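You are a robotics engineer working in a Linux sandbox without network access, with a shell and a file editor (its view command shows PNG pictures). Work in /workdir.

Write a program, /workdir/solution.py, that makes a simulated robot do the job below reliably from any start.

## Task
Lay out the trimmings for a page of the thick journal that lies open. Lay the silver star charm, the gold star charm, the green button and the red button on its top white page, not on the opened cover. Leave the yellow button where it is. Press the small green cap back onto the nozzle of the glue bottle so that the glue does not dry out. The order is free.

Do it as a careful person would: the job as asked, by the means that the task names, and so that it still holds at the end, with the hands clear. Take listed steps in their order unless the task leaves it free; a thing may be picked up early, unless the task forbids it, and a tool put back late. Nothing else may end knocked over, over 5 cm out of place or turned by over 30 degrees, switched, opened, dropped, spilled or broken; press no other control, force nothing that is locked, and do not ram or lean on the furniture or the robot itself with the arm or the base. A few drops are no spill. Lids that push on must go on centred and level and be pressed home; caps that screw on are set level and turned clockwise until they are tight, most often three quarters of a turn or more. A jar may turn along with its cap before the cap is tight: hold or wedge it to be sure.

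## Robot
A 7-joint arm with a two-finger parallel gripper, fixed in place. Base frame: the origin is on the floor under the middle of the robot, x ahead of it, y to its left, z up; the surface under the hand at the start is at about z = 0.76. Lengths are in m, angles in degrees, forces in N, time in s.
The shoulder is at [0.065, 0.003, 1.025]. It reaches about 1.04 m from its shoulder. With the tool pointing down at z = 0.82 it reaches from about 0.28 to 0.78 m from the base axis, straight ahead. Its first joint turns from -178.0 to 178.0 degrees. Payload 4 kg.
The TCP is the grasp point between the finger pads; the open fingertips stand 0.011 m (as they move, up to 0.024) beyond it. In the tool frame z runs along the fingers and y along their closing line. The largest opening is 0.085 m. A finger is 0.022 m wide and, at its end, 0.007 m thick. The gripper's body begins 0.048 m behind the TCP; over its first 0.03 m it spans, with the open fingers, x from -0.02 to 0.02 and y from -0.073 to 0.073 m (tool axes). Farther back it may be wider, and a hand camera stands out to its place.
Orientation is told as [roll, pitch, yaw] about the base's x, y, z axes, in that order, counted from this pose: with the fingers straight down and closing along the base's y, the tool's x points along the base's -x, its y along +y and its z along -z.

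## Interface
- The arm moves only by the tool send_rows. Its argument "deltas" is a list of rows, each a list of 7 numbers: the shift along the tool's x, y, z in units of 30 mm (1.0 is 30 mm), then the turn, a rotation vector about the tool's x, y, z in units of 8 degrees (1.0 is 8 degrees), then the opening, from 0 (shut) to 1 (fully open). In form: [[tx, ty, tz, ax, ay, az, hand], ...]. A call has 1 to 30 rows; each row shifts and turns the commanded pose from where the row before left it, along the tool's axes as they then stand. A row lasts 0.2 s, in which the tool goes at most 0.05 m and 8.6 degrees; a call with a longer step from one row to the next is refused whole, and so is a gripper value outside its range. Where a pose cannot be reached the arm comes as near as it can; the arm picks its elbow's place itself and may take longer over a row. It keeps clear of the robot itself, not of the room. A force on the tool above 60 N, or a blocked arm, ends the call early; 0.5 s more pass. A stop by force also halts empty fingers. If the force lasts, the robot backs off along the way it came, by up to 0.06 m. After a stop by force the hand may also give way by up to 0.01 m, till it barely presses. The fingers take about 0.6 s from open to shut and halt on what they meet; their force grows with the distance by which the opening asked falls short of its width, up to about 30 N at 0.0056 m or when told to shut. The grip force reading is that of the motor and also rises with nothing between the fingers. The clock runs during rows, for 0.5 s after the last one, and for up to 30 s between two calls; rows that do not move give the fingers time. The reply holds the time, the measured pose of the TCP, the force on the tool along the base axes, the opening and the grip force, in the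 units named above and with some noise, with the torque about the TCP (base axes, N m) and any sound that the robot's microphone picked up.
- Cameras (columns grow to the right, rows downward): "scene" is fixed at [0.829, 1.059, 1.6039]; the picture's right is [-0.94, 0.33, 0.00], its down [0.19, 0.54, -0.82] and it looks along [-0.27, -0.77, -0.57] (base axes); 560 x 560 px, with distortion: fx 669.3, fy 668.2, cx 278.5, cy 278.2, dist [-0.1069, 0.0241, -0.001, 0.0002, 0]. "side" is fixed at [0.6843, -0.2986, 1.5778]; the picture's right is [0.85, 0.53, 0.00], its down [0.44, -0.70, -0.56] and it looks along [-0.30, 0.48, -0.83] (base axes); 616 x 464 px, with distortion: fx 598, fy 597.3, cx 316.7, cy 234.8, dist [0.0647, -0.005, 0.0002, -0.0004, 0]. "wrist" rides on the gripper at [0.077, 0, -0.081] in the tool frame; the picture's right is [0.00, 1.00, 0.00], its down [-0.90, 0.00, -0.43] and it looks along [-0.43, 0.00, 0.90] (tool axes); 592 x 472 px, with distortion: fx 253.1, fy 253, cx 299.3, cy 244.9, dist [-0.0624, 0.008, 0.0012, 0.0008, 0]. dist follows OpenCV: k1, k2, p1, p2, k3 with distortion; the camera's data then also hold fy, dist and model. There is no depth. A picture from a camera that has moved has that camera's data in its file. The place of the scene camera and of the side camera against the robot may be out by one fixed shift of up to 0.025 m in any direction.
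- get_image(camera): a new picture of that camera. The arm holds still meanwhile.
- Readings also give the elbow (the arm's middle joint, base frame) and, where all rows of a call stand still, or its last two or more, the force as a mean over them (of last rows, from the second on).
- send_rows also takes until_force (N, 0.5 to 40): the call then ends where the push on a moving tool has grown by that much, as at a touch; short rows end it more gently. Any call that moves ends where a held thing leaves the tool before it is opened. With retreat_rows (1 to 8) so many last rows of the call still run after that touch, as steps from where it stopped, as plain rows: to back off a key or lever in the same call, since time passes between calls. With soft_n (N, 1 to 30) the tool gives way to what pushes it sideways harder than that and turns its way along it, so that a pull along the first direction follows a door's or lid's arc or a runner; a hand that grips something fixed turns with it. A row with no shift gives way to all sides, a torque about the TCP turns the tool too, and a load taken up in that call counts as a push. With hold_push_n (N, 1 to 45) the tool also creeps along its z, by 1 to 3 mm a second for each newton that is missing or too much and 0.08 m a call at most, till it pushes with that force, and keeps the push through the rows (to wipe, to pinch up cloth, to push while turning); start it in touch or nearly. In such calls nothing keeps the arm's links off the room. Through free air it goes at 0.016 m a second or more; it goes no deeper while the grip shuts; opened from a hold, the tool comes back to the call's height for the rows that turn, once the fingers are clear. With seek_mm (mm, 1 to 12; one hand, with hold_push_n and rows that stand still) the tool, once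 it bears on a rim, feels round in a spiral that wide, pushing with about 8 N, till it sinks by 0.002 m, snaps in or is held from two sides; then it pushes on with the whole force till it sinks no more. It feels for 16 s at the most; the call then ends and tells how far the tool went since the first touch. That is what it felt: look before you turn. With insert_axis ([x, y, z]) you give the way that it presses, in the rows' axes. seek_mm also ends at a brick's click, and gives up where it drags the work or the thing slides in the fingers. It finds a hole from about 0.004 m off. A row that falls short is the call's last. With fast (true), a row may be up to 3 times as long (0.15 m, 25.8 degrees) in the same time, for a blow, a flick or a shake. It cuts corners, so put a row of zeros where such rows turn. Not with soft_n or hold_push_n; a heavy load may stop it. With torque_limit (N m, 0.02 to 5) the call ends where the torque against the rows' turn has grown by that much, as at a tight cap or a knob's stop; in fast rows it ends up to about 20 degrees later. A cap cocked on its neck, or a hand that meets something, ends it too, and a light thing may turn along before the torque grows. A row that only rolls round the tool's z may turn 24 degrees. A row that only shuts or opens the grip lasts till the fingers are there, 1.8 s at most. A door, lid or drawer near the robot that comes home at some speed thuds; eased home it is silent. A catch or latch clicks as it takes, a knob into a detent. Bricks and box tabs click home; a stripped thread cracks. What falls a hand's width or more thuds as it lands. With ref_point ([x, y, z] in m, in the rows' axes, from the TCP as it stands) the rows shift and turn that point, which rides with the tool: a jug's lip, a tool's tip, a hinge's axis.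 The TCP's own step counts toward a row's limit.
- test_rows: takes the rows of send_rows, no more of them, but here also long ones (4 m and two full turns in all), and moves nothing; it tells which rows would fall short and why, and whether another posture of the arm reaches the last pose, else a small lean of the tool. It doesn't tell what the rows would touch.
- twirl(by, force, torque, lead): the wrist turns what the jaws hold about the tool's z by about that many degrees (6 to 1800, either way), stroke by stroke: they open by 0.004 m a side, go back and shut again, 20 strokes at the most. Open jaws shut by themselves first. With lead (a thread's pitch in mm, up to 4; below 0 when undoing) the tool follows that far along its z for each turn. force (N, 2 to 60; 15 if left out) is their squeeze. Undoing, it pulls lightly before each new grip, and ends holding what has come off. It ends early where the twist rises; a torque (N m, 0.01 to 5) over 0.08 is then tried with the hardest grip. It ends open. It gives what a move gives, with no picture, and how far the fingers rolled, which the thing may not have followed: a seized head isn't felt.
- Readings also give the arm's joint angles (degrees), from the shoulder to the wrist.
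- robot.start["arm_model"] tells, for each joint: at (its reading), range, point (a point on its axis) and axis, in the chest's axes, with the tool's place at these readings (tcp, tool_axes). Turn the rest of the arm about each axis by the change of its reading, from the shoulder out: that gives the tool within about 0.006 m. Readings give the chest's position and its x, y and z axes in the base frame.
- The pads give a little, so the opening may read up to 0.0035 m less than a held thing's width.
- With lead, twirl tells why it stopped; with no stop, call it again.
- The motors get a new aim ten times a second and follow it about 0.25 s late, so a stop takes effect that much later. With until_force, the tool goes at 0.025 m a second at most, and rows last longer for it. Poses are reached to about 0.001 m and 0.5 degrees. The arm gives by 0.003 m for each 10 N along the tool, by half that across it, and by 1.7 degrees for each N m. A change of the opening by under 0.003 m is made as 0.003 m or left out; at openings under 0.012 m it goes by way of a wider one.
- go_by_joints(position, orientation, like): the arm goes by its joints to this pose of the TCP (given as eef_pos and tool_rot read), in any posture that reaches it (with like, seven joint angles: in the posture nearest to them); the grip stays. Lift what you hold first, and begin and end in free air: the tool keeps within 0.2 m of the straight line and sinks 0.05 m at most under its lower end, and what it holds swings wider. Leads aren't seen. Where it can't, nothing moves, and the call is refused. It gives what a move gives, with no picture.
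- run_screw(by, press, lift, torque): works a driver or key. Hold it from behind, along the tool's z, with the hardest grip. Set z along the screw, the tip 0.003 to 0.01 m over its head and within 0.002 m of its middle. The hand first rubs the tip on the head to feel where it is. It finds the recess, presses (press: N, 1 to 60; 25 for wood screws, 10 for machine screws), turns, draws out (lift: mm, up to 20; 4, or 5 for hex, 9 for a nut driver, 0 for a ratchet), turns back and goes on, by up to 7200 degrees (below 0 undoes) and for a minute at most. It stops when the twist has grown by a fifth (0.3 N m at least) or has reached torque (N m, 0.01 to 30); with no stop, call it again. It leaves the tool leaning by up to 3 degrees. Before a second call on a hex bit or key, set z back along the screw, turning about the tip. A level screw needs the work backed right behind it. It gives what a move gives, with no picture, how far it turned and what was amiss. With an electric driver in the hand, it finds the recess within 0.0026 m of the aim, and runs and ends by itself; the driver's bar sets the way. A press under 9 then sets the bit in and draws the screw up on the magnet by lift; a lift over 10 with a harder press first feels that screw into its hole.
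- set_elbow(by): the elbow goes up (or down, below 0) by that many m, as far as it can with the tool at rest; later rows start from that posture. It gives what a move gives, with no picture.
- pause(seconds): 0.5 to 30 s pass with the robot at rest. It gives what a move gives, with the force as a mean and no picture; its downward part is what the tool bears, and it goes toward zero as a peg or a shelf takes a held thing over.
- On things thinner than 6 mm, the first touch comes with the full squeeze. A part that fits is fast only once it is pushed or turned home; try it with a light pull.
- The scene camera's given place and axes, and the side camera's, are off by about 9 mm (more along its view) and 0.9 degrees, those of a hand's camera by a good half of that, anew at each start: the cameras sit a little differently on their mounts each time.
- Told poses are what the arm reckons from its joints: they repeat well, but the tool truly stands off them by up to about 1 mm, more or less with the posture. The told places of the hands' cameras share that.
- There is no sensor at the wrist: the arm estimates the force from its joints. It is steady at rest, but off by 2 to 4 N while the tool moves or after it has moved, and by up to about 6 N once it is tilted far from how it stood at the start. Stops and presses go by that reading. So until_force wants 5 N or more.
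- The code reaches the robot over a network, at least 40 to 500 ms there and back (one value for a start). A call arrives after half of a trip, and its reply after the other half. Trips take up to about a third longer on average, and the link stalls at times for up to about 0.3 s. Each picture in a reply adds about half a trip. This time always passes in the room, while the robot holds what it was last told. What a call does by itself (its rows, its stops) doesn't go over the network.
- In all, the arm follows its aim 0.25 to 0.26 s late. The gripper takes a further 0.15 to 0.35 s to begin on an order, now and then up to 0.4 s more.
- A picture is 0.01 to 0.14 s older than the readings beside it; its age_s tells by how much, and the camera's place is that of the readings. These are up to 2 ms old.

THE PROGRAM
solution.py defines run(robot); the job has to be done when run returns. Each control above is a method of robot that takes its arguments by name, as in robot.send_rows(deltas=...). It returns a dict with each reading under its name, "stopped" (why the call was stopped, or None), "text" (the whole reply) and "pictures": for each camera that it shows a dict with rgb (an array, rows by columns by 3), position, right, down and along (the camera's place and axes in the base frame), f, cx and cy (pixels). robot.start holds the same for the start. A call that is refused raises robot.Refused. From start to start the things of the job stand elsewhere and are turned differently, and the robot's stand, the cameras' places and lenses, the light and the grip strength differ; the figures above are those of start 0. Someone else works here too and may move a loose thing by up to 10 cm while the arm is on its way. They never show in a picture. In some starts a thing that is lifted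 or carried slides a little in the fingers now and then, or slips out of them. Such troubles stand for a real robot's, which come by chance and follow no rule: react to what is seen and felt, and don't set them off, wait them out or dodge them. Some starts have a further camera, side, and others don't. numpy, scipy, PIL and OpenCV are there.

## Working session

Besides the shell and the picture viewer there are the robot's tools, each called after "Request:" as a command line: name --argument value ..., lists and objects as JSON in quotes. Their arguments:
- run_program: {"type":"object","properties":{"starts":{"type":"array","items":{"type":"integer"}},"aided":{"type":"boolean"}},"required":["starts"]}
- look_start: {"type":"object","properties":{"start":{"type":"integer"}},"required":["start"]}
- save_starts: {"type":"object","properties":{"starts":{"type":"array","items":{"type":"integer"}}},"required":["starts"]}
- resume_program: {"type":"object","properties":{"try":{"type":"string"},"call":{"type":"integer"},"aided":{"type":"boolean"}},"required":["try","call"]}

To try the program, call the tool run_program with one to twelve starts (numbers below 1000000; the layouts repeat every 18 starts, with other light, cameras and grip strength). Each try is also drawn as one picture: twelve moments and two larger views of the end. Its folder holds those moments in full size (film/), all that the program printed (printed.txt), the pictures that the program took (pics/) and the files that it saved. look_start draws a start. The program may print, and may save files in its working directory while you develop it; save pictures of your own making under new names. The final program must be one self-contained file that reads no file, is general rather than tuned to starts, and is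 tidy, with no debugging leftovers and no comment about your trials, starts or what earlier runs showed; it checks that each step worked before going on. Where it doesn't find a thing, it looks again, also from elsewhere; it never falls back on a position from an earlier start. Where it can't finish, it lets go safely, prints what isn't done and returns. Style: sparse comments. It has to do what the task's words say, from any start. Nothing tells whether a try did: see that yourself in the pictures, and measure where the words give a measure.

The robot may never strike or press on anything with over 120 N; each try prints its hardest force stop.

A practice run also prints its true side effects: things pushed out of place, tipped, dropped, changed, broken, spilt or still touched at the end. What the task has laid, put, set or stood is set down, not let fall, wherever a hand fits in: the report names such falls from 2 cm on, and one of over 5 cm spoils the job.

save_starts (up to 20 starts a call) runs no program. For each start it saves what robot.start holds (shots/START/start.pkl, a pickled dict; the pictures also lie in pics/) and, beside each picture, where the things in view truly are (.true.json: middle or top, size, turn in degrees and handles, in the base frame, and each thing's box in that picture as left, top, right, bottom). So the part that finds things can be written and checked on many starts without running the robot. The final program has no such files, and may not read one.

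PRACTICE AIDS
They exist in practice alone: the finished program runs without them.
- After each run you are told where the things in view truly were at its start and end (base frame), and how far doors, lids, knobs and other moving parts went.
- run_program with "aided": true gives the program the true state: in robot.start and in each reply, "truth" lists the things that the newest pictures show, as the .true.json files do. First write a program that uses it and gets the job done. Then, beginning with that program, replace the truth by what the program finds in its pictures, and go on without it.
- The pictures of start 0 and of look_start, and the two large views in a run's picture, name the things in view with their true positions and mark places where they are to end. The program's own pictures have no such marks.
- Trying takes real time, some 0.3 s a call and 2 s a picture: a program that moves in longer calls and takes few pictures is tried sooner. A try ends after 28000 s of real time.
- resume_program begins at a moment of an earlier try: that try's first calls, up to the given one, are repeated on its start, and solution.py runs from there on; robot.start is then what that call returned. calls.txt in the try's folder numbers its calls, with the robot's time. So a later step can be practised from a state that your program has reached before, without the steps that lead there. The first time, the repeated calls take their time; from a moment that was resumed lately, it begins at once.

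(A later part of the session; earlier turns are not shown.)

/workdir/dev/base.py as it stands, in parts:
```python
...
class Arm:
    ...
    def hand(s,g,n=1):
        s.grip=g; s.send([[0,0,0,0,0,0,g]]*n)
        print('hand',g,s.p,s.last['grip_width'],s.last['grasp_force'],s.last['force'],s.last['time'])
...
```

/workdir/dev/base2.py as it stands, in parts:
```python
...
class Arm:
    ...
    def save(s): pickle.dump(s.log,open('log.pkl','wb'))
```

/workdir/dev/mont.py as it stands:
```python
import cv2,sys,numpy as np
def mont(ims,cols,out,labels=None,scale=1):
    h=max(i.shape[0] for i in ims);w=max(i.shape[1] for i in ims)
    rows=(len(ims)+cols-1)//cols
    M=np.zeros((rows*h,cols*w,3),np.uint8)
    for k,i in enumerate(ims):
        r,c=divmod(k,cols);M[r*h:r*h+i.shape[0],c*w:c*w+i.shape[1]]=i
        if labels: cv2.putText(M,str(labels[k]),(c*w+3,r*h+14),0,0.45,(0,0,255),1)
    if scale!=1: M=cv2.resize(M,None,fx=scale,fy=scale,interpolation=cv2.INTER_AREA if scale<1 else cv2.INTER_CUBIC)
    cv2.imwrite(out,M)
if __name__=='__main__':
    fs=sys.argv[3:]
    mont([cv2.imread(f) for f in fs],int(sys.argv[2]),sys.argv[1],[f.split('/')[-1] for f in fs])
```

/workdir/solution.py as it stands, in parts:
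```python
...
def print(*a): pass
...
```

Request:
run_program --starts '[27,28,29,30,31,32,33,34,35]' --aided true

```text
start 27: the program ran to its end; ended at 60 s after 27 calls; force stops 0; side effects: none; picture: runs/006_start27/film.png
truly, at the start (base frame, m): star charm middle [0.411, 0.026, 0.761], turned 120.0 degrees; journal's first page top [0.766, 0.18, 0.822], turned -151.0 degrees; button middle [0.577, 0.209, 0.762], turned -20.0 degrees; button middle [0.503, -0.179, 0.762], turned -91.0 degrees; star charm middle [0.372, -0.012, 0.761], turned 61.0 degrees; glue bottle middle [0.39, 0.357, 0.845], turned -166.0 degrees
truly, at the end (base frame, m): star charm middle [0.411, 0.026, 0.761], turned 120.0 degrees; journal's first page top [0.766, 0.18, 0.822], turned -151.0 degrees; button middle [0.577, 0.209, 0.762], turned -20.0 degrees; button middle [0.503, -0.179, 0.762], turned -91.0 degrees; star charm middle [0.372, -0.012, 0.761], turned 61.0 degrees; glue bottle middle [0.39, 0.357, 0.845], turned -166.0 degrees; first journal insert middle [0.771, 0.183, 0.817], turned to -0.0 degrees (shut 0.0, open 180.0); second journal insert middle [0.771, 0.181, 0.806], turned to -0.0 degrees (shut 0.0, open 175.0); third journal insert middle [0.769, 0.179, 0.794], turned to -0.0 degrees (shut 0.0, open 160.0); journal middle [0.767, 0.186, 0.78], turned -167.0 degrees; seahorse chipboard shape middle [0.66, -0.051, 0.775], turned -90.0 degrees; jellyfish chipboard shape middle [0.755, -0.058, 0.775], turned -90.0 degrees; lighthouse chipboard shape middle [0.662, -0.08, 0.775], turned -90.0 degrees; journal cover middle [0.876, 0.236, 0.814], turned to 186.4 degrees (shut 0.0, open 190.0); button middle [0.535, -0.013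, 0.762], turned -90.0 degrees; sailing boat chipboard shape middle [0.648, -0.117, 0.775], turned -90.0 degrees
truly, parts that move: first journal insert turns from 0 (shut) to 180 (open) degrees: -0 at the start, -0 to -0 on the way, -0 at the end; second journal insert turns from 0 (shut) to 175 (open) degrees: -0 at the start, -0 to -0 on the way, -0 at the end; third journal insert turns from 0 (shut) to 160 (open) degrees: -0 at the start, -0 to -0 on the way, -0 at the end; journal cover turns from 0 (shut) to 190 (open) degrees: 186.4 at the start, 186.4 to 186.4 on the way, 186.4 at the end

start 28: the program ran to its end; ended at 48 s after 27 calls; force stops 0; side effects: none; picture: runs/006_start28/film.png
truly, at the start (base frame, m): star charm middle [0.516, 0.265, 0.761], turned 97.0 degrees; journal's first page top [0.716, 0.124, 0.835], turned -74.0 degrees; button middle [0.342, 0.013, 0.762], turned -34.0 degrees; button middle [0.456, 0.089, 0.762], turned 45.0 degrees; star charm middle [0.472, 0.367, 0.761], turned 61.0 degrees; glue bottle middle [0.466, 0.453, 0.845], turned -146.0 degrees; glue cap middle [0.42, 0.253, 0.771], turned -90.0 degrees
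truly, at the end (base frame, m): star charm middle [0.516, 0.265, 0.761], turned 97.0 degrees; journal's first page top [0.716, 0.124, 0.835], turned -74.0 degrees; button middle [0.342, 0.013, 0.762], turned -34.0 degrees; button middle [0.456, 0.089, 0.762], turned 45.0 degrees; star charm middle [0.472, 0.367, 0.761], turned 61.0 degrees; glue bottle middle [0.466, 0.453, 0.845], turned -146.0 degrees; first journal insert middle [0.714, 0.129, 0.829], turned to 11.5 degrees (shut 0.0, open 180.0); second journal insert middle [0.716, 0.126, 0.806], turned to -0.0 degrees (shut 0.0, open 175.0); third journal insert middle [0.718, 0.124, 0.794], turned to -0.0 degrees (shut 0.0, open 160.0); journal middle [0.711, 0.123, 0.78], turned -90.0 degrees; journal cover middle [0.687, 0.239, 0.799], turned to 190.0 degrees (shut 0.0, open 190.0); jellyfish chipboard shape middle [0.705, -0.008, 0.775], turned -90.0 degrees; seahorse chipboard shape middle [0.61, -0.001, 0.775], turned -90.0 degrees; lighthouse chipboard shape middle [0.612, -0.03, 0.775], turned -90.0 degrees; striped paper square middle [0.772, -0.031, 0.777], its own corners [[0.746, -0.018, 0.777], [0.76, -0.057, 0.777], [0.798, -0.044, 0.777], [0.785, -0.005, 0.777]], 100% lying open; chipboard backing board middle [0.717, -0.052, 0.773], turned -90.0 degrees
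truly, parts that move: first journal insert turns from 0 (shut) to 180 (open) degrees: 11.5 at the start, 11.5 to 11.5 on the way, 11.5 at the end; second journal insert turns from 0 (shut) to 175 (open) degrees: -0 at the start, -0 to -0 on the way, -0 at the end; third journal insert turns from 0 (shut) to 160 (open) degrees: -0 at the start, -0 to -0 on the way, -0 at the end; journal cover turns from 0 (shut) to 190 (open) degrees: 190 at the start, 190 to 190 on the way, 190 at the end; trinket box lid turns from 0 (shut) to 110 (open) degrees: -0 at the start, -0 to -0 on the way, -0 at the end

start 29: the program ran to its end; ended at 55 s after 27 calls; force stops 0; side effects: none; picture: runs/006_start29/film.png
truly, at the start (base frame, m): star charm middle [0.487, -0.212, 0.761], turned 43.0 degrees; journal's first page top [0.759, 0.235, 0.835], turned 104.0 degrees; button middle [0.495, -0.302, 0.762], turned -10.0 degrees; button middle [0.381, -0.037, 0.762], turned -130.0 degrees; star charm middle [0.437, 0.024, 0.761], turned 143.0 degrees; glue bottle middle [0.395, 0.164, 0.845], turned 180.0 degrees; glue cap middle [0.47, -0.073, 0.771], turned -90.0 degrees; button middle [0.535, -0.223, 0.762], turned -90.0 degrees; kelp sticker middle [0.643, -0.254, 0.774], its own corners [[0.629, -0.225, 0.774], [0.629, -0.282, 0.774], [0.657, -0.282, 0.774], [0.657, -0.225, 0.774]], 100% lying open; kelp chipboard shape middle [0.65, -0.11, 0.775], turned -90.0 degrees; starfish sticker middle [0.671, -0.192, 0.774], its own corners [[0.651, -0.166, 0.774], [0.651, -0.218, 0.774], [0.701, -0.218, 0.774], [0.701, -0.166, 0.774]], 100% lying open; sailing boat chipboard shape middle [0.648, -0.067, 0.775], turned -90.0 degrees; fair winds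 sticker middle [0.676, -0.254, 0.774], its own corners [[0.664, -0.225, 0.774], [0.664, -0.282, 0.774], [0.688, -0.282, 0.774], [0.688, -0.225, 0.774]], 100% lying open; lighthouse chipboard shape middle [0.662, -0.03, 0.775], turned -90.0 degrees; herring sticker middle [0.72, -0.255, 0.774], its own corners [[0.696, -0.227, 0.774], [0.696, -0.282, 0.774], [0.744, -0.282, 0.774], [0.744, -0.227, 0.774]], 100% lying open; seahorse chipboard shape middle [0.66, -0.001, 0.775], turned -90.0 degrees
truly, at the end (base frame, m): star charm middle [0.487, -0.212, 0.761], turned 43.0 degrees; journal's first page top [0.759, 0.235, 0.835], turned 104.0 degrees; button middle [0.495, -0.302, 0.762], turned -10.0 degrees; button middle [0.381, -0.037, 0.762], turned -130.0 degrees; star charm middle [0.437, 0.024, 0.761], turned 143.0 degrees; glue bottle middle [0.395, 0.164, 0.845], turned 180.0 degrees; journal cover middle [0.784, 0.119, 0.799], turned to 190.0 degrees (shut 0.0, open 190.0); first journal insert middle [0.761, 0.23, 0.829], turned to 11.3 degrees (shut 0.0, open 180.0); second journal insert middle [0.758, 0.232, 0.806], turned to -0.0 degrees (shut 0.0, open 175.0); seahorse chipboard shape middle [0.66, -0.001, 0.775], turned -90.0 degrees; third journal insert middle [0.757, 0.235, 0.794], turned to -0.0 degrees (shut 0.0, open 160.0); lighthouse chipboard shape middle [0.662, -0.03, 0.775], turned -90.0 degrees; jellyfish chipboard shape middle [0.755, -0.008, 0.775], turned -90.0 degrees; journal middle [0.764, 0.235, 0.78], turned 88.0 degrees; sailing boat chipboard shape middle [0.648, -0.067, 0.775], turned -90.0 degrees; chipboard backing board middle [0.767, -0.052, 0.773], turned -90.0 degrees
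truly, parts that move: first journal insert turns from 0 (shut) to 180 (open) degrees: 11.3 at the start, 11.3 to 11.3 on the way, 11.3 at the end; second journal insert turns from 0 (shut) to 175 (open) degrees: -0 at the start, -0 to -0 on the way, -0 at the end; journal cover turns from 0 (shut) to 190 (open) degrees: 190 at the start, 190 to 190 on the way, 190 at the end; third journal insert turns from 0 (shut) to 160 (open) degrees: -0 at the start, -0 to -0 on the way, -0 at the end

start 30: the program ran to its end; ended at 47 s after 27 calls; force stops 0; side effects: none; picture: runs/006_start30/film.png
truly, at the start (base frame, m): star charm middle [0.517, 0.052, 0.761], turned 134.0 degrees; journal's first page top [0.705, 0.139, 0.836], turned -29.0 degrees; button middle [0.562, -0.313, 0.762], turned -108.0 degrees; button middle [0.44, -0.049, 0.762], turned 11.0 degrees; star charm middle [0.512, -0.145, 0.761], turned 83.0 degrees; glue bottle middle [0.41, -0.113, 0.845], turned -179.0 degrees; glue cap middle [0.47, -0.13, 0.771], turned -90.0 degrees; button middle [0.535, -0.28, 0.762], turned -90.0 degrees
truly, at the end (base frame, m): star charm middle [0.517, 0.052, 0.761], turned 134.0 degrees; journal's first page top [0.705, 0.139, 0.836], turned -29.0 degrees; button middle [0.562, -0.313, 0.762], turned -108.0 degrees; button middle [0.44, -0.049, 0.762], turned 11.0 degrees; star charm middle [0.512, -0.145, 0.761], turned 83.0 degrees; glue bottle middle [0.41, -0.113, 0.845], turned -179.0 degrees; first journal insert middle [0.7, 0.141, 0.83], turned to 12.5 degrees (shut 0.0, open 180.0); second journal insert middle [0.704, 0.141, 0.806], turned to -0.0 degrees (shut 0.0, open 175.0); third journal insert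 middle [0.707, 0.14, 0.794], turned to -0.0 degrees (shut 0.0, open 160.0); journal middle [0.702, 0.135, 0.78], turned -44.0 degrees; journal cover middle [0.603, 0.198, 0.798], turned to 190.0 degrees (shut 0.0, open 190.0); seahorse chipboard shape middle [0.66, -0.051, 0.775], turned -90.0 degrees; jellyfish chipboard shape middle [0.755, -0.058, 0.775], turned -90.0 degrees; lighthouse chipboard shape middle [0.662, -0.08, 0.775], turned -90.0 degrees; sailing boat chipboard shape middle [0.648, -0.117, 0.775], turned -90.0 degrees; chipboard backing board middle [0.767, -0.102, 0.773], turned -90.0 degrees
truly, parts that move: journal cover turns from 0 (shut) to 190 (open) degrees: 190 at the start, 190 to 190 on the way, 190 at the end; first journal insert turns from 0 (shut) to 180 (open) degrees: 12.5 at the start, 12.5 to 12.5 on the way, 12.5 at the end; second journal insert turns from 0 (shut) to 175 (open) degrees: -0 at the start, -0 to -0 on the way, -0 at the end; third journal insert turns from 0 (shut) to 160 (open) degrees: -0 at the start, -0 to -0 on the way, -0 at the end; trinket box lid turns from 0 (shut) to 110 (open) degrees: -0 at the start, -0 to -0 on the way, -0 at the end

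start 31: the program ran to its end; ended at 49 s after 27 calls; force stops 0; side effects: none; picture: runs/006_start31/film.png
truly, at the start (base frame, m): star charm middle [0.353, 0.157, 0.761], turned 173.0 degrees; journal's first page top [0.743, 0.196, 0.835], turned 5.0 degrees; button middle [0.352, 0.031, 0.762], turned -14.0 degrees; button middle [0.511, -0.233, 0.762], turned 143.0 degrees; star charm middle [0.522, -0.145, 0.761], turned 4.0 degrees; glue bottle middle [0.377, 0.304, 0.845], turned -48.0 degrees; journal cover middle [0.624, 0.189, 0.799], turned to 190.0 degrees (shut 0.0, open 190.0); first journal insert middle [0.737, 0.195, 0.829], turned to 11.3 degrees (shut 0.0, open 180.0); second journal insert middle [0.74, 0.197, 0.806], turned to -0.0 degrees (shut 0.0, open 175.0); third journal insert middle [0.743, 0.198, 0.794], turned to -0.0 degrees (shut 0.0, open 160.0); seahorse chipboard shape middle [0.61, -0.051, 0.775], turned -90.0 degrees; journal middle [0.742, 0.191, 0.78], turned -11.0 degrees; glue cap middle [0.42, -0.024, 0.771], turned -90.0 degrees; lighthouse chipboard shape middle [0.612, -0.08, 0.775], turned -90.0 degrees; jellyfish chipboard shape middle [0.705, -0.058, 0.775], turned -90.0 degrees; sailing boat chipboard shape middle [0.598, -0.117, 0.775], turned -90.0 degrees
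truly, at the end (base frame, m): star charm middle [0.353, 0.157, 0.761], turned 173.0 degrees; journal's first page top [0.743, 0.196, 0.835], turned 5.0 degrees; button middle [0.352, 0.031, 0.762], turned -14.0 degrees; button middle [0.511, -0.233, 0.762], turned 143.0 degrees; star charm middle [0.522, -0.145, 0.761], turned 4.0 degrees; glue bottle middle [0.377, 0.304, 0.845], turned -48.0 degrees; first journal insert middle [0.737, 0.195, 0.829], turned to 11.3 degrees (shut 0.0, open 180.0); second journal insert middle [0.74, 0.197, 0.806], turned to -0.0 degrees (shut 0.0, open 175.0); journal cover middle [0.624, 0.189, 0.799], turned to 190.0 degrees (shut 0.0, open 190.0); third journal insert middle [0.743, 0.198, 0.794], turned to -0.0 degrees (shut 0.0, open 160.0); journal middle [0.742, 0.191, 0.78], turned -11.0 degrees; jellyfish chipboard shape middle [0.705, -0.058, 0.775], turned -90.0 degrees; seahorse chipboard shape middle [0.61, -0.051, 0.775], turned -90.0 degrees; lighthouse chipboard shape middle [0.612, -0.08, 0.775], turned -90.0 degrees; striped paper square middle [0.772, -0.081, 0.777], its own corners [[0.746, -0.068, 0.777], [0.76, -0.107, 0.777], [0.798, -0.094, 0.777], [0.785, -0.055, 0.777]], 100% lying open; octopus paper square middle [0.774, -0.08, 0.776], its own corners [[0.76, -0.055, 0.776], [0.749, -0.094, 0.776], [0.788, -0.106, 0.776], [0.8, -0.066, 0.776]], 100% lying open
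truly, parts that move: journal cover turns from 0 (shut) to 190 (open) degrees: 190 at the start, 190 to 190 on the way, 190 at the end; first journal insert turns from 0 (shut) to 180 (open) degrees: 11.3 at the start, 11.3 to 11.3 on the way, 11.3 at the end; second journal insert turns from 0 (shut) to 175 (open) degrees: -0 at the start, -0 to -0 on the way, -0 at the end; third journal insert turns from 0 (shut) to 160 (open) degrees: -0 at the start, -0 to -0 on the way, -0 at the end; trinket box lid turns from 0 (shut) to 110 (open) degrees: -0 at the start, -0 to -0 on the way, -0 at the end

start 32: the program ran to its end; ended at 47 s after 27 calls; force stops 0; side effects: none; picture: runs/006_start32/film.png
truly, at the start (base frame, m): star charm middle [0.502, 0.536, 0.761], turned -68.0 degrees; journal's first page top [0.772, 0.237, 0.836], turned -49.0 degrees; button middle [0.407, 0.318, 0.762], turned 81.0 degrees; button middle [0.489, 0.325, 0.762], turned 121.0 degrees; star charm middle [0.554, 0.122, 0.761], turned -134.0 degrees; glue bottle middle [0.567, 0.403, 0.845], turned 125.0 degrees; glue cap middle [0.52, 0.272, 0.771], turned -90.0 degrees; journal cover middle [0.697, 0.328, 0.799], turned to 190.0 degrees (shut 0.0, open 190.0); button middle [0.585, 0.122, 0.762], turned -90.0 degrees; first journal insert middle [0.768, 0.241, 0.829], turned to 11.9 degrees (shut 0.0, open 180.0); second journal insert middle [0.772, 0.24, 0.806], turned to -0.0 degrees (shut 0.0, open 175.0); third journal insert middle [0.774, 0.238, 0.794], turned to -0.0 degrees (shut 0.0, open 160.0); journal middle [0.768, 0.235, 0.78], turned -64.0 degrees; seahorse chipboard shape middle [0.71, 0.049, 0.775], turned -90.0 degrees
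truly, at the end (base frame, m): star charm middle [0.502, 0.536, 0.761], turned -68.0 degrees; journal's first page top [0.772, 0.237, 0.836], turned -49.0 degrees; button middle [0.407, 0.318, 0.762], turned 81.0 degrees; button middle [0.489, 0.325, 0.762], turned 121.0 degrees; star charm middle [0.554, 0.122, 0.761], turned -134.0 degrees; glue bottle middle [0.567, 0.403, 0.845], turned 125.0 degrees; seahorse chipboard shape middle [0.71, 0.049, 0.775], turned -90.0 degrees; first journal insert middle [0.768, 0.241, 0.829], turned to 11.9 degrees (shut 0.0, open 180.0); lighthouse chipboard shape middle [0.712, 0.02, 0.775], turned -90.0 degrees; second journal insert middle [0.772, 0.24, 0.806], turned to -0.0 degrees (shut 0.0, open 175.0); sailing boat chipboard shape middle [0.698, -0.017, 0.775], turned -90.0 degrees; button middle [0.585, 0.122, 0.762], turned -90.0 degrees; third journal insert middle [0.774, 0.238, 0.794], turned to -0.0 degrees (shut 0.0, open 160.0); jellyfish chipboard shape middle [0.805, 0.042, 0.775], turned -90.0 degrees; journal middle [0.768, 0.235, 0.78], turned -64.0 degrees; kelp chipboard shape middle [0.7, -0.061, 0.775], turned -90.0 degrees
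truly, parts that move: journal cover turns from 0 (shut) to 190 (open) degrees: 190 at the start, 190 to 190 on the way, 190 at the end; first journal insert turns from 0 (shut) to 180 (open) degrees: 11.9 at the start, 11.9 to 11.9 on the way, 11.9 at the end; second journal insert turns from 0 (shut) to 175 (open) degrees: -0 at the start, -0 to -0 on the way, -0 at the end; third journal insert turns from 0 (shut) to 160 (open) degrees: -0 at the start, -0 to -0 on the way, -0 at the end

start 33: the program ran to its end; ended at 52 s after 27 calls; force stops 0; side effects: none; picture: runs/006_start33/film.png
truly, at the start (base frame, m): star charm middle [0.482, -0.083, 0.761], turned -142.0 degrees; journal's first page top [0.766, 0.169, 0.835], turned 91.0 degrees; button middle [0.608, 0.022, 0.762], turned -108.0 degrees; button middle [0.553, -0.181, 0.762], turned -39.0 degrees; star charm middle [0.583, -0.026, 0.761], turned -122.0 degrees; glue bottle middle [0.543, 0.139, 0.845], turned -64.0 degrees; button middle [0.471, -0.13, 0.762], turned -90.0 degrees; glue cap middle [0.406, 0.02, 0.771], turned -90.0 degrees; sailing boat chipboard shape middle [0.698, -0.117, 0.775], turned -90.0 degrees; kelp chipboard shape middle [0.7, -0.161, 0.775], turned -90.0 degrees; lighthouse chipboard shape middle [0.712, -0.08, 0.775], turned -90.0 degrees; seahorse chipboard shape middle [0.71, -0.051, 0.775], turned -90.0 degrees; starfish sticker middle [0.721, -0.242, 0.774], its own corners [[0.701, -0.216, 0.774], [0.701, -0.268, 0.774], [0.751, -0.268, 0.774], [0.751, -0.217, 0.774]], 100% lying open; kelp sticker middle [0.693, -0.304, 0.774], its own corners [[0.679, -0.275, 0.774], [0.679, -0.332, 0.774], [0.707, -0.332, 0.774], [0.707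, -0.275, 0.774]], 100% lying open; fair winds sticker middle [0.726, -0.304, 0.774], its own corners [[0.714, -0.275, 0.774], [0.714, -0.332, 0.774], [0.738, -0.332, 0.774], [0.738, -0.275, 0.774]], 100% lying open; journal cover middle [0.765, 0.05, 0.799], turned to 190.0 degrees (shut 0.0, open 190.0)
truly, at the end (base frame, m): star charm middle [0.482, -0.083, 0.761], turned -142.0 degrees; journal's first page top [0.766, 0.169, 0.835], turned 91.0 degrees; button middle [0.608, 0.022, 0.762], turned -108.0 degrees; button middle [0.553, -0.181, 0.762], turned -39.0 degrees; star charm middle [0.583, -0.026, 0.761], turned -122.0 degrees; glue bottle middle [0.543, 0.139, 0.845], turned -64.0 degrees; first journal insert middle [0.767, 0.163, 0.829], turned to 11.3 degrees (shut 0.0, open 180.0); second journal insert middle [0.765, 0.166, 0.806], turned to -0.0 degrees (shut 0.0, open 175.0); journal cover middle [0.765, 0.05, 0.799], turned to 190.0 degrees (shut 0.0, open 190.0); third journal insert middle [0.764, 0.169, 0.794], turned to -0.0 degrees (shut 0.0, open 160.0); journal middle [0.771, 0.168, 0.78], turned 76.0 degrees; seahorse chipboard shape middle [0.71, -0.051, 0.775], turned -90.0 degrees; lighthouse chipboard shape middle [0.712, -0.08, 0.775], turned -90.0 degrees; jellyfish chipboard shape middle [0.805, -0.058, 0.775], turned -90.0 degrees; sailing boat chipboard shape middle [0.698, -0.117, 0.775], turned -90.0 degrees; chipboard backing board middle [0.817, -0.102, 0.773], turned -90.0 degrees
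truly, parts that move: journal cover turns from 0 (shut) to 190 (open) degrees: 190 at the start, 190 to 190 on the way, 190 at the end; first journal insert turns from 0 (shut) to 180 (open) degrees: 11.3 at the start, 11.3 to 11.3 on the way, 11.3 at the end; second journal insert turns from 0 (shut) to 175 (open) degrees: -0 at the start, -0 to -0 on the way, -0 at the end; third journal insert turns from 0 (shut) to 160 (open) degrees: -0 at the start, -0 to -0 on the way, -0 at the end

start 34: the program ran to its end; ended at 47 s after 27 calls; force stops 0; side effects: none; picture: runs/006_start34/film.png
truly, at the start (base frame, m): star charm middle [0.496, -0.238, 0.761], turned -154.0 degrees; journal's first page top [0.73, 0.198, 0.836], turned -87.0 degrees; button middle [0.493, 0.012, 0.762], turned -125.0 degrees; button middle [0.511, -0.02, 0.762], turned 36.0 degrees; star charm middle [0.463, -0.165, 0.761], turned 138.0 degrees; glue bottle middle [0.554, 0.281, 0.845], turned 6.0 degrees; button middle [0.535, -0.251, 0.762], turned -90.0 degrees; glue cap middle [0.47, -0.101, 0.771], turned -90.0 degrees; kelp sticker middle [0.643, -0.254, 0.774], its own corners [[0.629, -0.225, 0.774], [0.629, -0.282, 0.774], [0.657, -0.282, 0.774], [0.657, -0.225, 0.774]], 100% lying open; starfish sticker middle [0.671, -0.192, 0.774], its own corners [[0.651, -0.166, 0.774], [0.651, -0.218, 0.774], [0.701, -0.218, 0.774], [0.701, -0.166, 0.774]], 100% lying open; fair winds sticker middle [0.676, -0.254, 0.774], its own corners [[0.664, -0.225, 0.774], [0.664, -0.282, 0.774], [0.688, -0.282, 0.774], [0.688, -0.225, 0.774]], 100% lying open; kelp chipboard shape middle [0.65, -0.11, 0.775], turned -90.0 degrees; sailing boat chipboard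 shape middle [0.648, -0.067, 0.775], turned -90.0 degrees; herring sticker middle [0.72, -0.255, 0.774], its own corners [[0.696, -0.227, 0.774], [0.696, -0.282, 0.774], [0.744, -0.282, 0.774], [0.744, -0.227, 0.774]], 100% lying open; lighthouse chipboard shape middle [0.662, -0.03, 0.775], turned -90.0 degrees; seahorse chipboard shape middle [0.66, -0.001, 0.775], turned -90.0 degrees
truly, at the end (base frame, m): star charm middle [0.496, -0.238, 0.761], turned -154.0 degrees; journal's first page top [0.73, 0.198, 0.836], turned -87.0 degrees; button middle [0.493, 0.012, 0.762], turned -125.0 degrees; button middle [0.511, -0.02, 0.762], turned 36.0 degrees; star charm middle [0.463, -0.165, 0.761], turned 138.0 degrees; glue bottle middle [0.554, 0.281, 0.845], turned 6.0 degrees; first journal insert middle [0.729, 0.203, 0.83], turned to 12.5 degrees (shut 0.0, open 180.0); second journal insert middle [0.731, 0.2, 0.806], turned to -0.0 degrees (shut 0.0, open 175.0); third journal insert middle [0.732, 0.197, 0.794], turned to -0.0 degrees (shut 0.0, open 160.0); journal middle [0.725, 0.198, 0.78], turned -103.0 degrees; seahorse chipboard shape middle [0.66, -0.001, 0.775], turned -90.0 degrees; lighthouse chipboard shape middle [0.662, -0.03, 0.775], turned -90.0 degrees; jellyfish chipboard shape middle [0.755, -0.008, 0.775], turned -90.0 degrees; sailing boat chipboard shape middle [0.648, -0.067, 0.775], turned -90.0 degrees; chipboard backing board middle [0.767, -0.052, 0.773], turned -90.0 degrees; striped paper square middle [0.822, -0.031, 0.777], its own corners [[0.796, -0.018, 0.777], [0.81, -0.057, 0.777], [0.848, -0.044, 0.777], [0.835, -0.005, 0.777]], 100% lying open
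truly, parts that move: first journal insert turns from 0 (shut) to 180 (open) degrees: 12.5 at the start, 12.5 to 12.5 on the way, 12.5 at the end; second journal insert turns from 0 (shut) to 175 (open) degrees: -0 at the start, -0 to -0 on the way, -0 at the end; third journal insert turns from 0 (shut) to 160 (open) degrees: -0 at the start, -0 to -0 on the way, -0 at the end; journal cover turns from 0 (shut) to 190 (open) degrees: 190 at the start, 190 to 190 on the way, 190 at the end

start 35: the program ran to its end; ended at 54 s after 27 calls; force stops 0; side effects: none; picture: runs/006_start35/film.png
truly, at the start (base frame, m): star charm middle [0.535, 0.253, 0.761], turned -134.0 degrees; journal's first page top [0.679, 0.132, 0.834], turned 107.0 degrees; button middle [0.438, -0.265, 0.762], turned -57.0 degrees; button middle [0.519, 0.057, 0.762], turned -42.0 degrees; star charm middle [0.417, 0.319, 0.761], turned -84.0 degrees; glue bottle middle [0.367, 0.148, 0.845], turned 59.0 degrees; first journal insert middle [0.681, 0.127, 0.828], turned to 10.6 degrees (shut 0.0, open 180.0); second journal insert middle [0.678, 0.129, 0.806], turned to -0.0 degrees (shut 0.0, open 175.0); third journal insert middle [0.677, 0.132, 0.794], turned to -0.0 degrees (shut 0.0, open 160.0); journal middle [0.684, 0.132, 0.78], turned 91.0 degrees; eraser middle [0.62, 0.45, 0.766], turned -70.0 degrees; glue cap middle [0.355, 0.02, 0.771], turned -90.0 degrees; journal cover middle [0.71, 0.017, 0.8], turned to 190.0 degrees (shut 0.0, open 190.0)
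truly, at the end (base frame, m): star charm middle [0.535, 0.253, 0.761], turned -134.0 degrees; journal's first page top [0.679, 0.132, 0.834], turned 107.0 degrees; button middle [0.438, -0.265, 0.762], turned -57.0 degrees; button middle [0.519, 0.057, 0.762], turned -42.0 degrees; star charm middle [0.417, 0.319, 0.761], turned -84.0 degrees; glue bottle middle [0.367, 0.148, 0.845], turned 59.0 degrees; first journal insert middle [0.681, 0.127, 0.828], turned to 10.6 degrees (shut 0.0, open 180.0); second journal insert middle [0.678, 0.129, 0.806], turned to -0.0 degrees (shut 0.0, open 175.0); third journal insert middle [0.677, 0.132, 0.794], turned to -0.0 degrees (shut 0.0, open 160.0); journal cover middle [0.71, 0.017, 0.8], turned to 190.0 degrees (shut 0.0, open 190.0); journal middle [0.684, 0.132, 0.78], turned 91.0 degrees; seahorse chipboard shape middle [0.66, -0.051, 0.775], turned -90.0 degrees; jellyfish chipboard shape middle [0.755, -0.058, 0.775], turned -90.0 degrees; lighthouse chipboard shape middle [0.662, -0.08, 0.775], turned -90.0 degrees; sailing boat chipboard shape middle [0.648, -0.117, 0.775], turned -90.0 degrees; chipboard backing board middle [0.767, -0.102, 0.773], turned -90.0 degrees
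truly, parts that move: first journal insert turns from 0 (shut) to 180 (open) degrees: 10.6 at the start, 10.6 to 10.6 on the way, 10.6 at the end; second journal insert turns from 0 (shut) to 175 (open) degrees: -0 at the start, -0 to -0 on the way, -0 at the end; third journal insert turns from 0 (shut) to 160 (open) degrees: -0 at the start, -0 to -0 on the way, -0 at the end; journal cover turns from 0 (shut) to 190 (open) degrees: 190 at the start, 190 to 190 on the way, 190 at the end; trinket box lid turns from 0 (shut) to 110 (open) degrees: -0 at the start, -0 to -0 on the way, -0 at the end
```

```bash
cd /workdir; du -sh runs; df -h /workdir | tail -1; python3 dev/mont.py v.png 4 $(ls runs/006_start32/pics/*wrist.png | sed -n '2,14p' | sed 5d); python3 -c "
import cv2;i=cv2.imread('v.png');cv2.imwrite('v.png',cv2.resize(i,None,fx=.8,fy=.8,interpolation=cv2.INTER_AREA))"
```

```text
467M	runs
/dev/vda        252G  1.9G   80G   3% /
```

View /workdir/v.png

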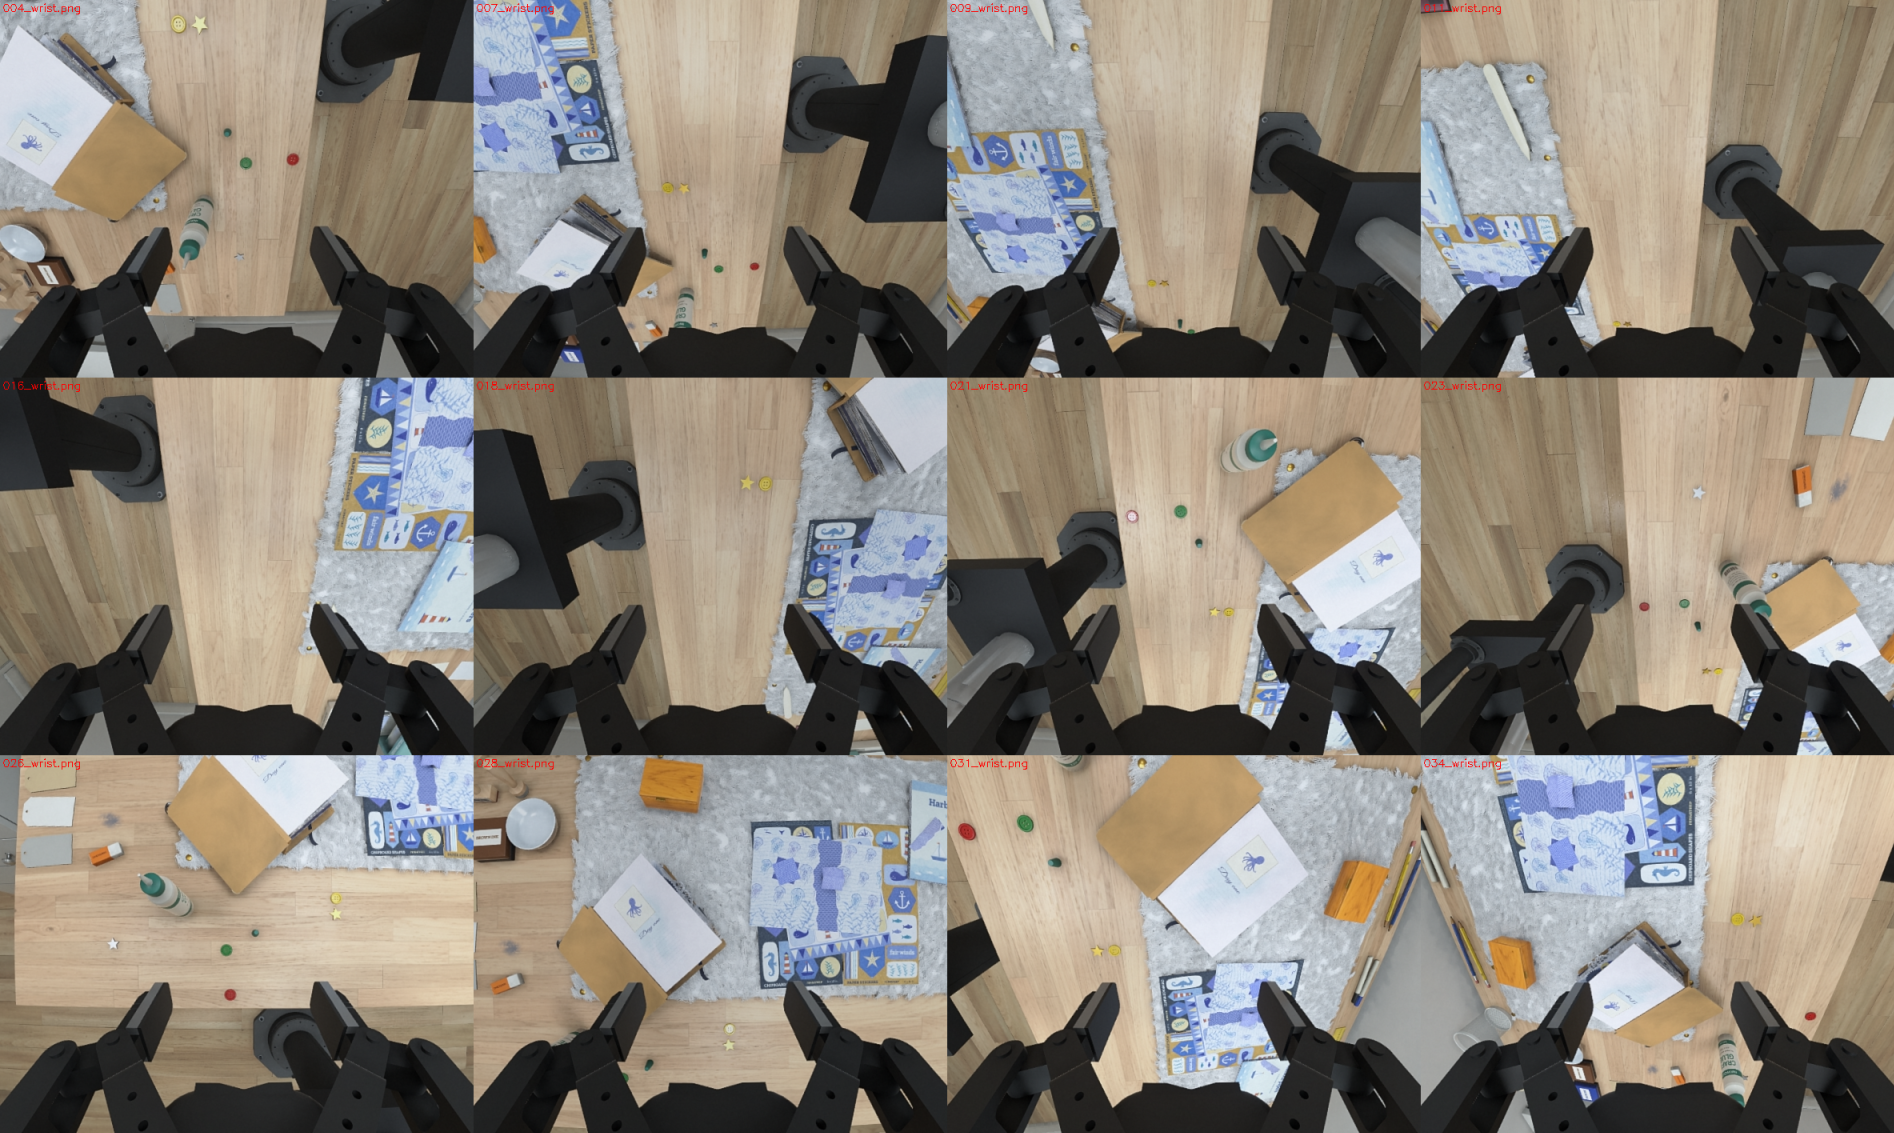

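```bash
mkdir -p /workdir/src; cd /workdir; cat > src/a_head.py <<'E'
"""Lay four trimmings on the journal's top page and press the cap onto the glue bottle."""
import itertools

import cv2
import numpy as np
from scipy.optimize import least_squares, minimize
from scipy.spatial.transform import Rotation

TABLE = 0.76
UP = np.array([0.0, 0.0, 1.0])
E
cat > src/b_view.py <<'E'


# ---------------------------------------------------------------- pictures

class View:
    """One picture with its camera; `mount` is the shared correction of that camera's place."""

    def __init__(self, picture, mount, tool=None, width=0.085):
        self.rgb = np.ascontiguousarray(picture["rgb"][:, :, :3], np.uint8)
        self.told_at = np.array(picture["position"], float)
        axes = np.array([picture["right"], picture["down"], picture["along"]], float).T
        self.told_axes = Rotation.from_matrix(axes).as_matrix()
        self.focal = np.array([picture["f"], picture.get("fy", picture["f"])], float)
        self.middle = np.array([picture["cx"], picture["cy"]], float)
        self.dist = np.array(picture.get("dist", np.zeros(5)), float)
        self.tool, self.width = tool, width
        self.remount(mount)

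    def remount(self, mount):
        self.at = self.told_at + self.told_axes @ mount[:3]
        self.axes = self.told_axes @ Rotation.from_rotvec(mount[3:]).as_matrix()
        self._free = None

    def project(self, points):
        local = (np.asarray(points, float) - self.at) @ self.axes
        depth = np.maximum(local[..., 2], 1e-6)
        x, y = np.clip(local[..., 0] / depth, -2, 2), np.clip(local[..., 1] / depth, -2, 2)
        k1, k2, p1, p2, k3 = self.dist
        r2 = x * x + y * y
        gain = 1 + r2 * (k1 + r2 * (k2 + r2 * k3))
        bent = np.stack([x * gain + 2 * p1 * x * y + p2 * (r2 + 2 * x * x),
                         y * gain + p1 * (r2 + 2 * y * y) + 2 * p2 * x * y], -1)
        return np.where(local[..., 2:] > 0.01, bent * self.focal + self.middle, -1e4)

    def local_rays(self, pixels):
        flat = (np.asarray(pixels, float).reshape(-1, 1, 2) - self.middle) / self.focal
        flat = cv2.undistortPointsIter(flat, np.eye(3), self.dist, None, None, (3, 30, 1e-9))
        return unit(np.c_[flat.reshape(-1, 2), np.ones(len(flat))])

    def on_level(self, pixels, z):
        rays = self.local_rays(pixels) @ self.axes.T
        return self.at + rays * ((z - self.at[2]) / np.minimum(rays[:, 2], -1e-3))[:, None]

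    @property
    def free(self):
        """Where the picture is not covered by the hand."""
        if self._free is None:
            self._free = np.ones(self.rgb.shape[:2], np.uint8)
            if self.tool is not None:
                place, axes = self.tool
                for corners in finger_boxes(self.width):
                    pixels = self.project(place + corners[corners[:, 2] > -0.2] @ axes.T)
                    cv2.fillConvexPoly(self._free, cv2.convexHull(pixels.round().astype(np.int32)), 0)
                self._free = cv2.erode(self._free, np.ones((5, 5), np.uint8))
        return self._free

    def sample(self, points, image=None):
        """The picture's values at a grid of points in space, and which of them are seen."""
        pixels = self.project(points).astype(np.float32)
        values = cv2.remap(self.rgb if image is None else image, pixels, None, cv2.INTER_LINEAR,
                           borderMode=cv2.BORDER_REPLICATE)
        return values, cv2.remap(self.free, pixels, None, cv2.INTER_NEAREST) > 0


def unit(v):
    return v / np.linalg.norm(v, axis=-1, keepdims=True)


def box(xs, ys, zs):
    return np.array(list(itertools.product(xs, ys, zs)), float)


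def tip_reach(width):
    """How far the fingertips stand beyond the TCP."""
    return float(np.interp(width, [0.02, 0.034, 0.051, 0.07, 0.085], [0.024, 0.0231, 0.0208, 0.0165, 0.011]))


def finger_boxes(width):
    """Convex pieces that enclose the fingers and their links, in the tool frame."""
    tip, half = tip_reach(width), width / 2
    pieces = [box((-0.03, 0.03), (-0.04, 0.04), (-0.075, -0.06))]
    for side in (-1, 1):
        pad = box((-0.011, 0.011), (half, half + 0.0075), (tip, tip - 0.038))
        back = np.r_[box((-0.008, 0.008), (half + 0.007, half + 0.013), (tip - 0.008,)),
                     box((-0.014, 0.014), (half, half + 0.021), (tip - 0.04,))]
        links = np.r_[box((-0.02, 0.02), (half + 0.001, half + 0.023), (tip - 0.04,)),
                      box((-0.02, 0.02), (half - 0.001,), (tip - 0.052,)),
                      box((-0.02, 0.02), (0.006, 0.058 + half * 0.35), (-0.05, -0.07))]
        pieces += [p * (1, side, 1) for p in (pad, back, links)]
    return pieces


def level_grid(low, high, z, step):
    """Points of a level rectangle; rows run along y and columns along x."""
    x, y = np.meshgrid(np.arange(low[0], high[0] + step / 2, step), np.arange(low[1], high[1] + step / 2, step))
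    return np.dstack([x, y, np.full_like(x, z)])


def calibrate(views):
    """The wrist camera's mount, from making the rays to matched features meet."""
    sift = cv2.SIFT_create(900, contrastThreshold=0.02)
    features = []
    for view in views:
        mask = cv2.erode(view.free, np.ones((15, 15), np.uint8))
        keys, marks = sift.detectAndCompute(cv2.cvtColor(view.rgb, cv2.COLOR_RGB2GRAY), mask)
        if len(keys) > 10:
            # SIFT's doubled first octave shifts its points by a quarter pixel.
            features.append((view, view.local_rays(cv2.KeyPoint_convert(keys) - 0.25), marks))
    pairs = []
    for (a, rays_a, marks_a), (b, rays_b, marks_b) in itertools.combinations(features, 2):
        if not 0.05 < np.linalg.norm(a.at - b.at) < 0.45:
            continue
        found = [(m.queryIdx, m.trainIdx) for m, n in cv2.BFMatcher().knnMatch(marks_a, marks_b, k=2)
                 if m.distance < 0.75 * n.distance]
        if len(found) >= 10:
            i, j = np.array(found).T
            pairs.append((a, b, rays_a[i], rays_b[j]))

    def misses(mount, pair):
        a, b, rays_a, rays_b = pair
        turn = Rotation.from_rotvec(mount[3:]).as_matrix()
        u, v = rays_a @ (a.told_axes @ turn).T, rays_b @ (b.told_axes @ turn).T
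        base = b.told_at - a.told_at + (b.told_axes - a.told_axes) @ mount[:3]
        across = np.cross(base, v)
        slope = np.hypot(np.linalg.norm(across, axis=1), np.linalg.norm(np.cross(base, u), axis=1))
        return (u * across).sum(1) / slope * a.focal[0]

    mount = np.zeros(6)
    for gate, scale in ((14, 3.0), (4, 1.0), (2, 0.5)):
        kept = [(a, b, u[good], v[good]) for a, b, u, v in pairs
                for good in [np.abs(misses(mount, (a, b, u, v))) < gate] if good.sum() >= 8]
        if len(kept) < 6:
            return None

        def residuals(m):
            soft = [scale * np.arctan(misses(m, p) / scale) * min(1, 40 / len(p[2])) ** 0.5 for p in kept]
            return np.concatenate(soft + [m[:3] / 0.008, m[3:] / 0.015])

        mount = least_squares(residuals, mount, x_scale=0.002).x
    return mount
E
cat > dev/data.py <<'E'
import glob,pickle,sys,numpy as np,cv2,os
sys.path.insert(0,'/workdir/dev')
from mont import mont
np.set_printoptions(precision=4,suppress=True,linewidth=200)
def build():
    src=''.join(open(f).read() for f in sorted(glob.glob('/workdir/src/*.py')))
    open('/workdir/dev/sol.py','w').write(src)
build()
import sol as S
from scipy.spatial.transform import Rotation as Rot
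def mkview(r,mount=np.zeros(6)):
    st=r['state']
    R=Rot.from_euler('xyz',st['tool_rot'],degrees=True).as_matrix()@np.diag([-1.,1.,-1.])
    return S.View(r['pictures']['wrist'],mount,(np.array(st['eef_pos']),R),st['grip_width'])
def surveys(sel=None,cal=True):
    for d in sorted(glob.glob('/workdir/runs/00[56]_start*')):
        s=int(d.split('start')[1])
        if sel and s not in sel: continue
        L=pickle.load(open(d+'/log.pkl','rb'))
        T={}
        for t in L[0]['start_truth']+[t for r in L for t in r['truth']]:
            p=t.get('centre',t.get('top'))
            if not any(k[0]==t['name'] and np.linalg.norm(np.array(k[1])-p)<0.004 for k in T): T[(t['name'],tuple(p))]=t
        m=np.load(d+'/mount.npy') if cal else np.zeros(6)
        yield s,d,[mkview(r,m) for r in L],list(T.values())
E
cat > dev/t_cal.py <<'E'
from data import *
import time
for s,d,V,T in surveys(cal=False):
    t=time.time();m=S.calibrate(V);np.save(d+'/mount.npy',m)
    m1=S.calibrate(V[::2]);m2=S.calibrate(V[1::2]+V[10:11])
    f=lambda m: None if m is None else np.r_[m[:3]*1000,np.degrees(m[3:])].round(2)
    print(s,f(m),f(m1),f(m2),round(time.time()-t,1))
E
cd dev; python3 t_cal.py
```

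```text
18 [ 1.41 -2.34 -2.69 -0.13  0.41 -0.01] [ 1.65 -1.95 -1.95 -0.07  0.39 -0.01] [ 1.32 -2.49 -2.72 -0.14  0.4  -0.01] 3.2
19 [ 2.15  1.14 -2.01  0.12 -0.22 -0.05] [ 2.19  1.82 -2.67  0.17 -0.21 -0.04] [ 2.09  1.17 -1.17  0.14 -0.24 -0.04] 3.5
20 [ 1.68  0.48  7.86  0.21 -0.02  0.22] [1.33 1.04 7.82 0.29 0.05 0.26] [ 1.7   0.4   8.6   0.19 -0.03  0.2 ] 4.4
21 [-2.23  0.86  3.84 -0.3  -0.15  0.9 ] [-2.57  0.93  2.85 -0.38 -0.09  0.86] [-1.93  0.98  4.29 -0.25 -0.2   0.9 ] 4.2
22 [ 4.86  6.85  6.14 -0.01 -0.29  0.54] [ 4.7   6.59  5.78 -0.06 -0.27  0.54] [ 4.74  6.97  6.72 -0.   -0.29  0.55] 4.2
23 [-3.25 -7.09  1.96  0.18  0.29  0.34] [-2.92 -6.47  1.95  0.26  0.26  0.32] [-3.15 -6.89  2.1   0.21  0.28  0.33] 3.9
24 [-3.13 -4.62 -1.91  0.46  0.48 -0.06] [-2.92 -4.65 -1.92  0.44  0.46 -0.1 ] [-3.24 -4.28 -2.22  0.49  0.49 -0.06] 4.0
25 [-3.32  4.92 -0.95 -0.17 -0.15  0.21] [-3.05  4.95 -1.43 -0.18 -0.19  0.19] [-3.39  4.83 -0.29 -0.17 -0.15  0.23] 4.3
26 [-0.    2.89 -4.9  -0.78 -0.32  0.1 ] [ 0.33  3.84 -4.47 -0.66 -0.36  0.09] [-0.17  3.39 -5.16 -0.74 -0.29  0.08] 4.5
27 [-0.51 -1.   -4.49 -0.06 -0.48 -0.42] [-0.1  -0.37 -4.15  0.01 -0.53 -0.44] [-0.6  -0.76 -4.34 -0.03 -0.47 -0.42] 4.1
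28 [ 2.35  3.32 -2.93 -0.01  0.05  0.21] [ 2.34  3.62 -3.18  0.    0.06  0.2 ] [ 2.25  3.13 -2.7  -0.03  0.04  0.23] 4.2
29 [-2.11  2.41 -6.23  0.57  0.42 -0.09] [-2.56  2.64 -5.76  0.61  0.49 -0.03] [-2.04  2.36 -6.32  0.55  0.4  -0.11] 4.3
30 [ 1.22 -1.33  3.1  -0.21  0.14 -0.41] [ 1.32  0.1   2.79 -0.07  0.14 -0.4 ] [ 1.17 -1.35  3.11 -0.25  0.14 -0.42] 3.8
31 [ 2.88  0.15 10.58 -0.07  0.11  0.04] [ 3.03  0.2   9.66 -0.14  0.1   0.02] [ 2.88  0.2  10.94 -0.04  0.09  0.06] 3.9
32 [-0.85  4.9  -5.04  0.2   0.15  0.35] [-1.05  4.16 -4.39  0.11  0.2   0.27] [-0.83  4.43 -5.02  0.15  0.14  0.38] 5.0
33 [-1.46 -0.64 -0.88 -0.62  0.03  0.5 ] [-2.06 -0.64 -0.42 -0.58  0.12  0.48] [-1.78 -0.97 -0.71 -0.69  0.04  0.51] 4.0
34 [ 7.88  0.82 -7.45 -0.1  -0.09  0.01] [ 7.85  0.68 -6.14 -0.02 -0.09  0.06] [ 7.58  1.1  -6.92 -0.07 -0.05  0.01] 4.3
35 [ 1.3   1.59 -8.22 -0.5   0.21  0.13] [ 1.82  2.34 -8.37 -0.42  0.14  0.11] [ 1.39  1.42 -7.52 -0.51  0.19  0.13] 4.0
```

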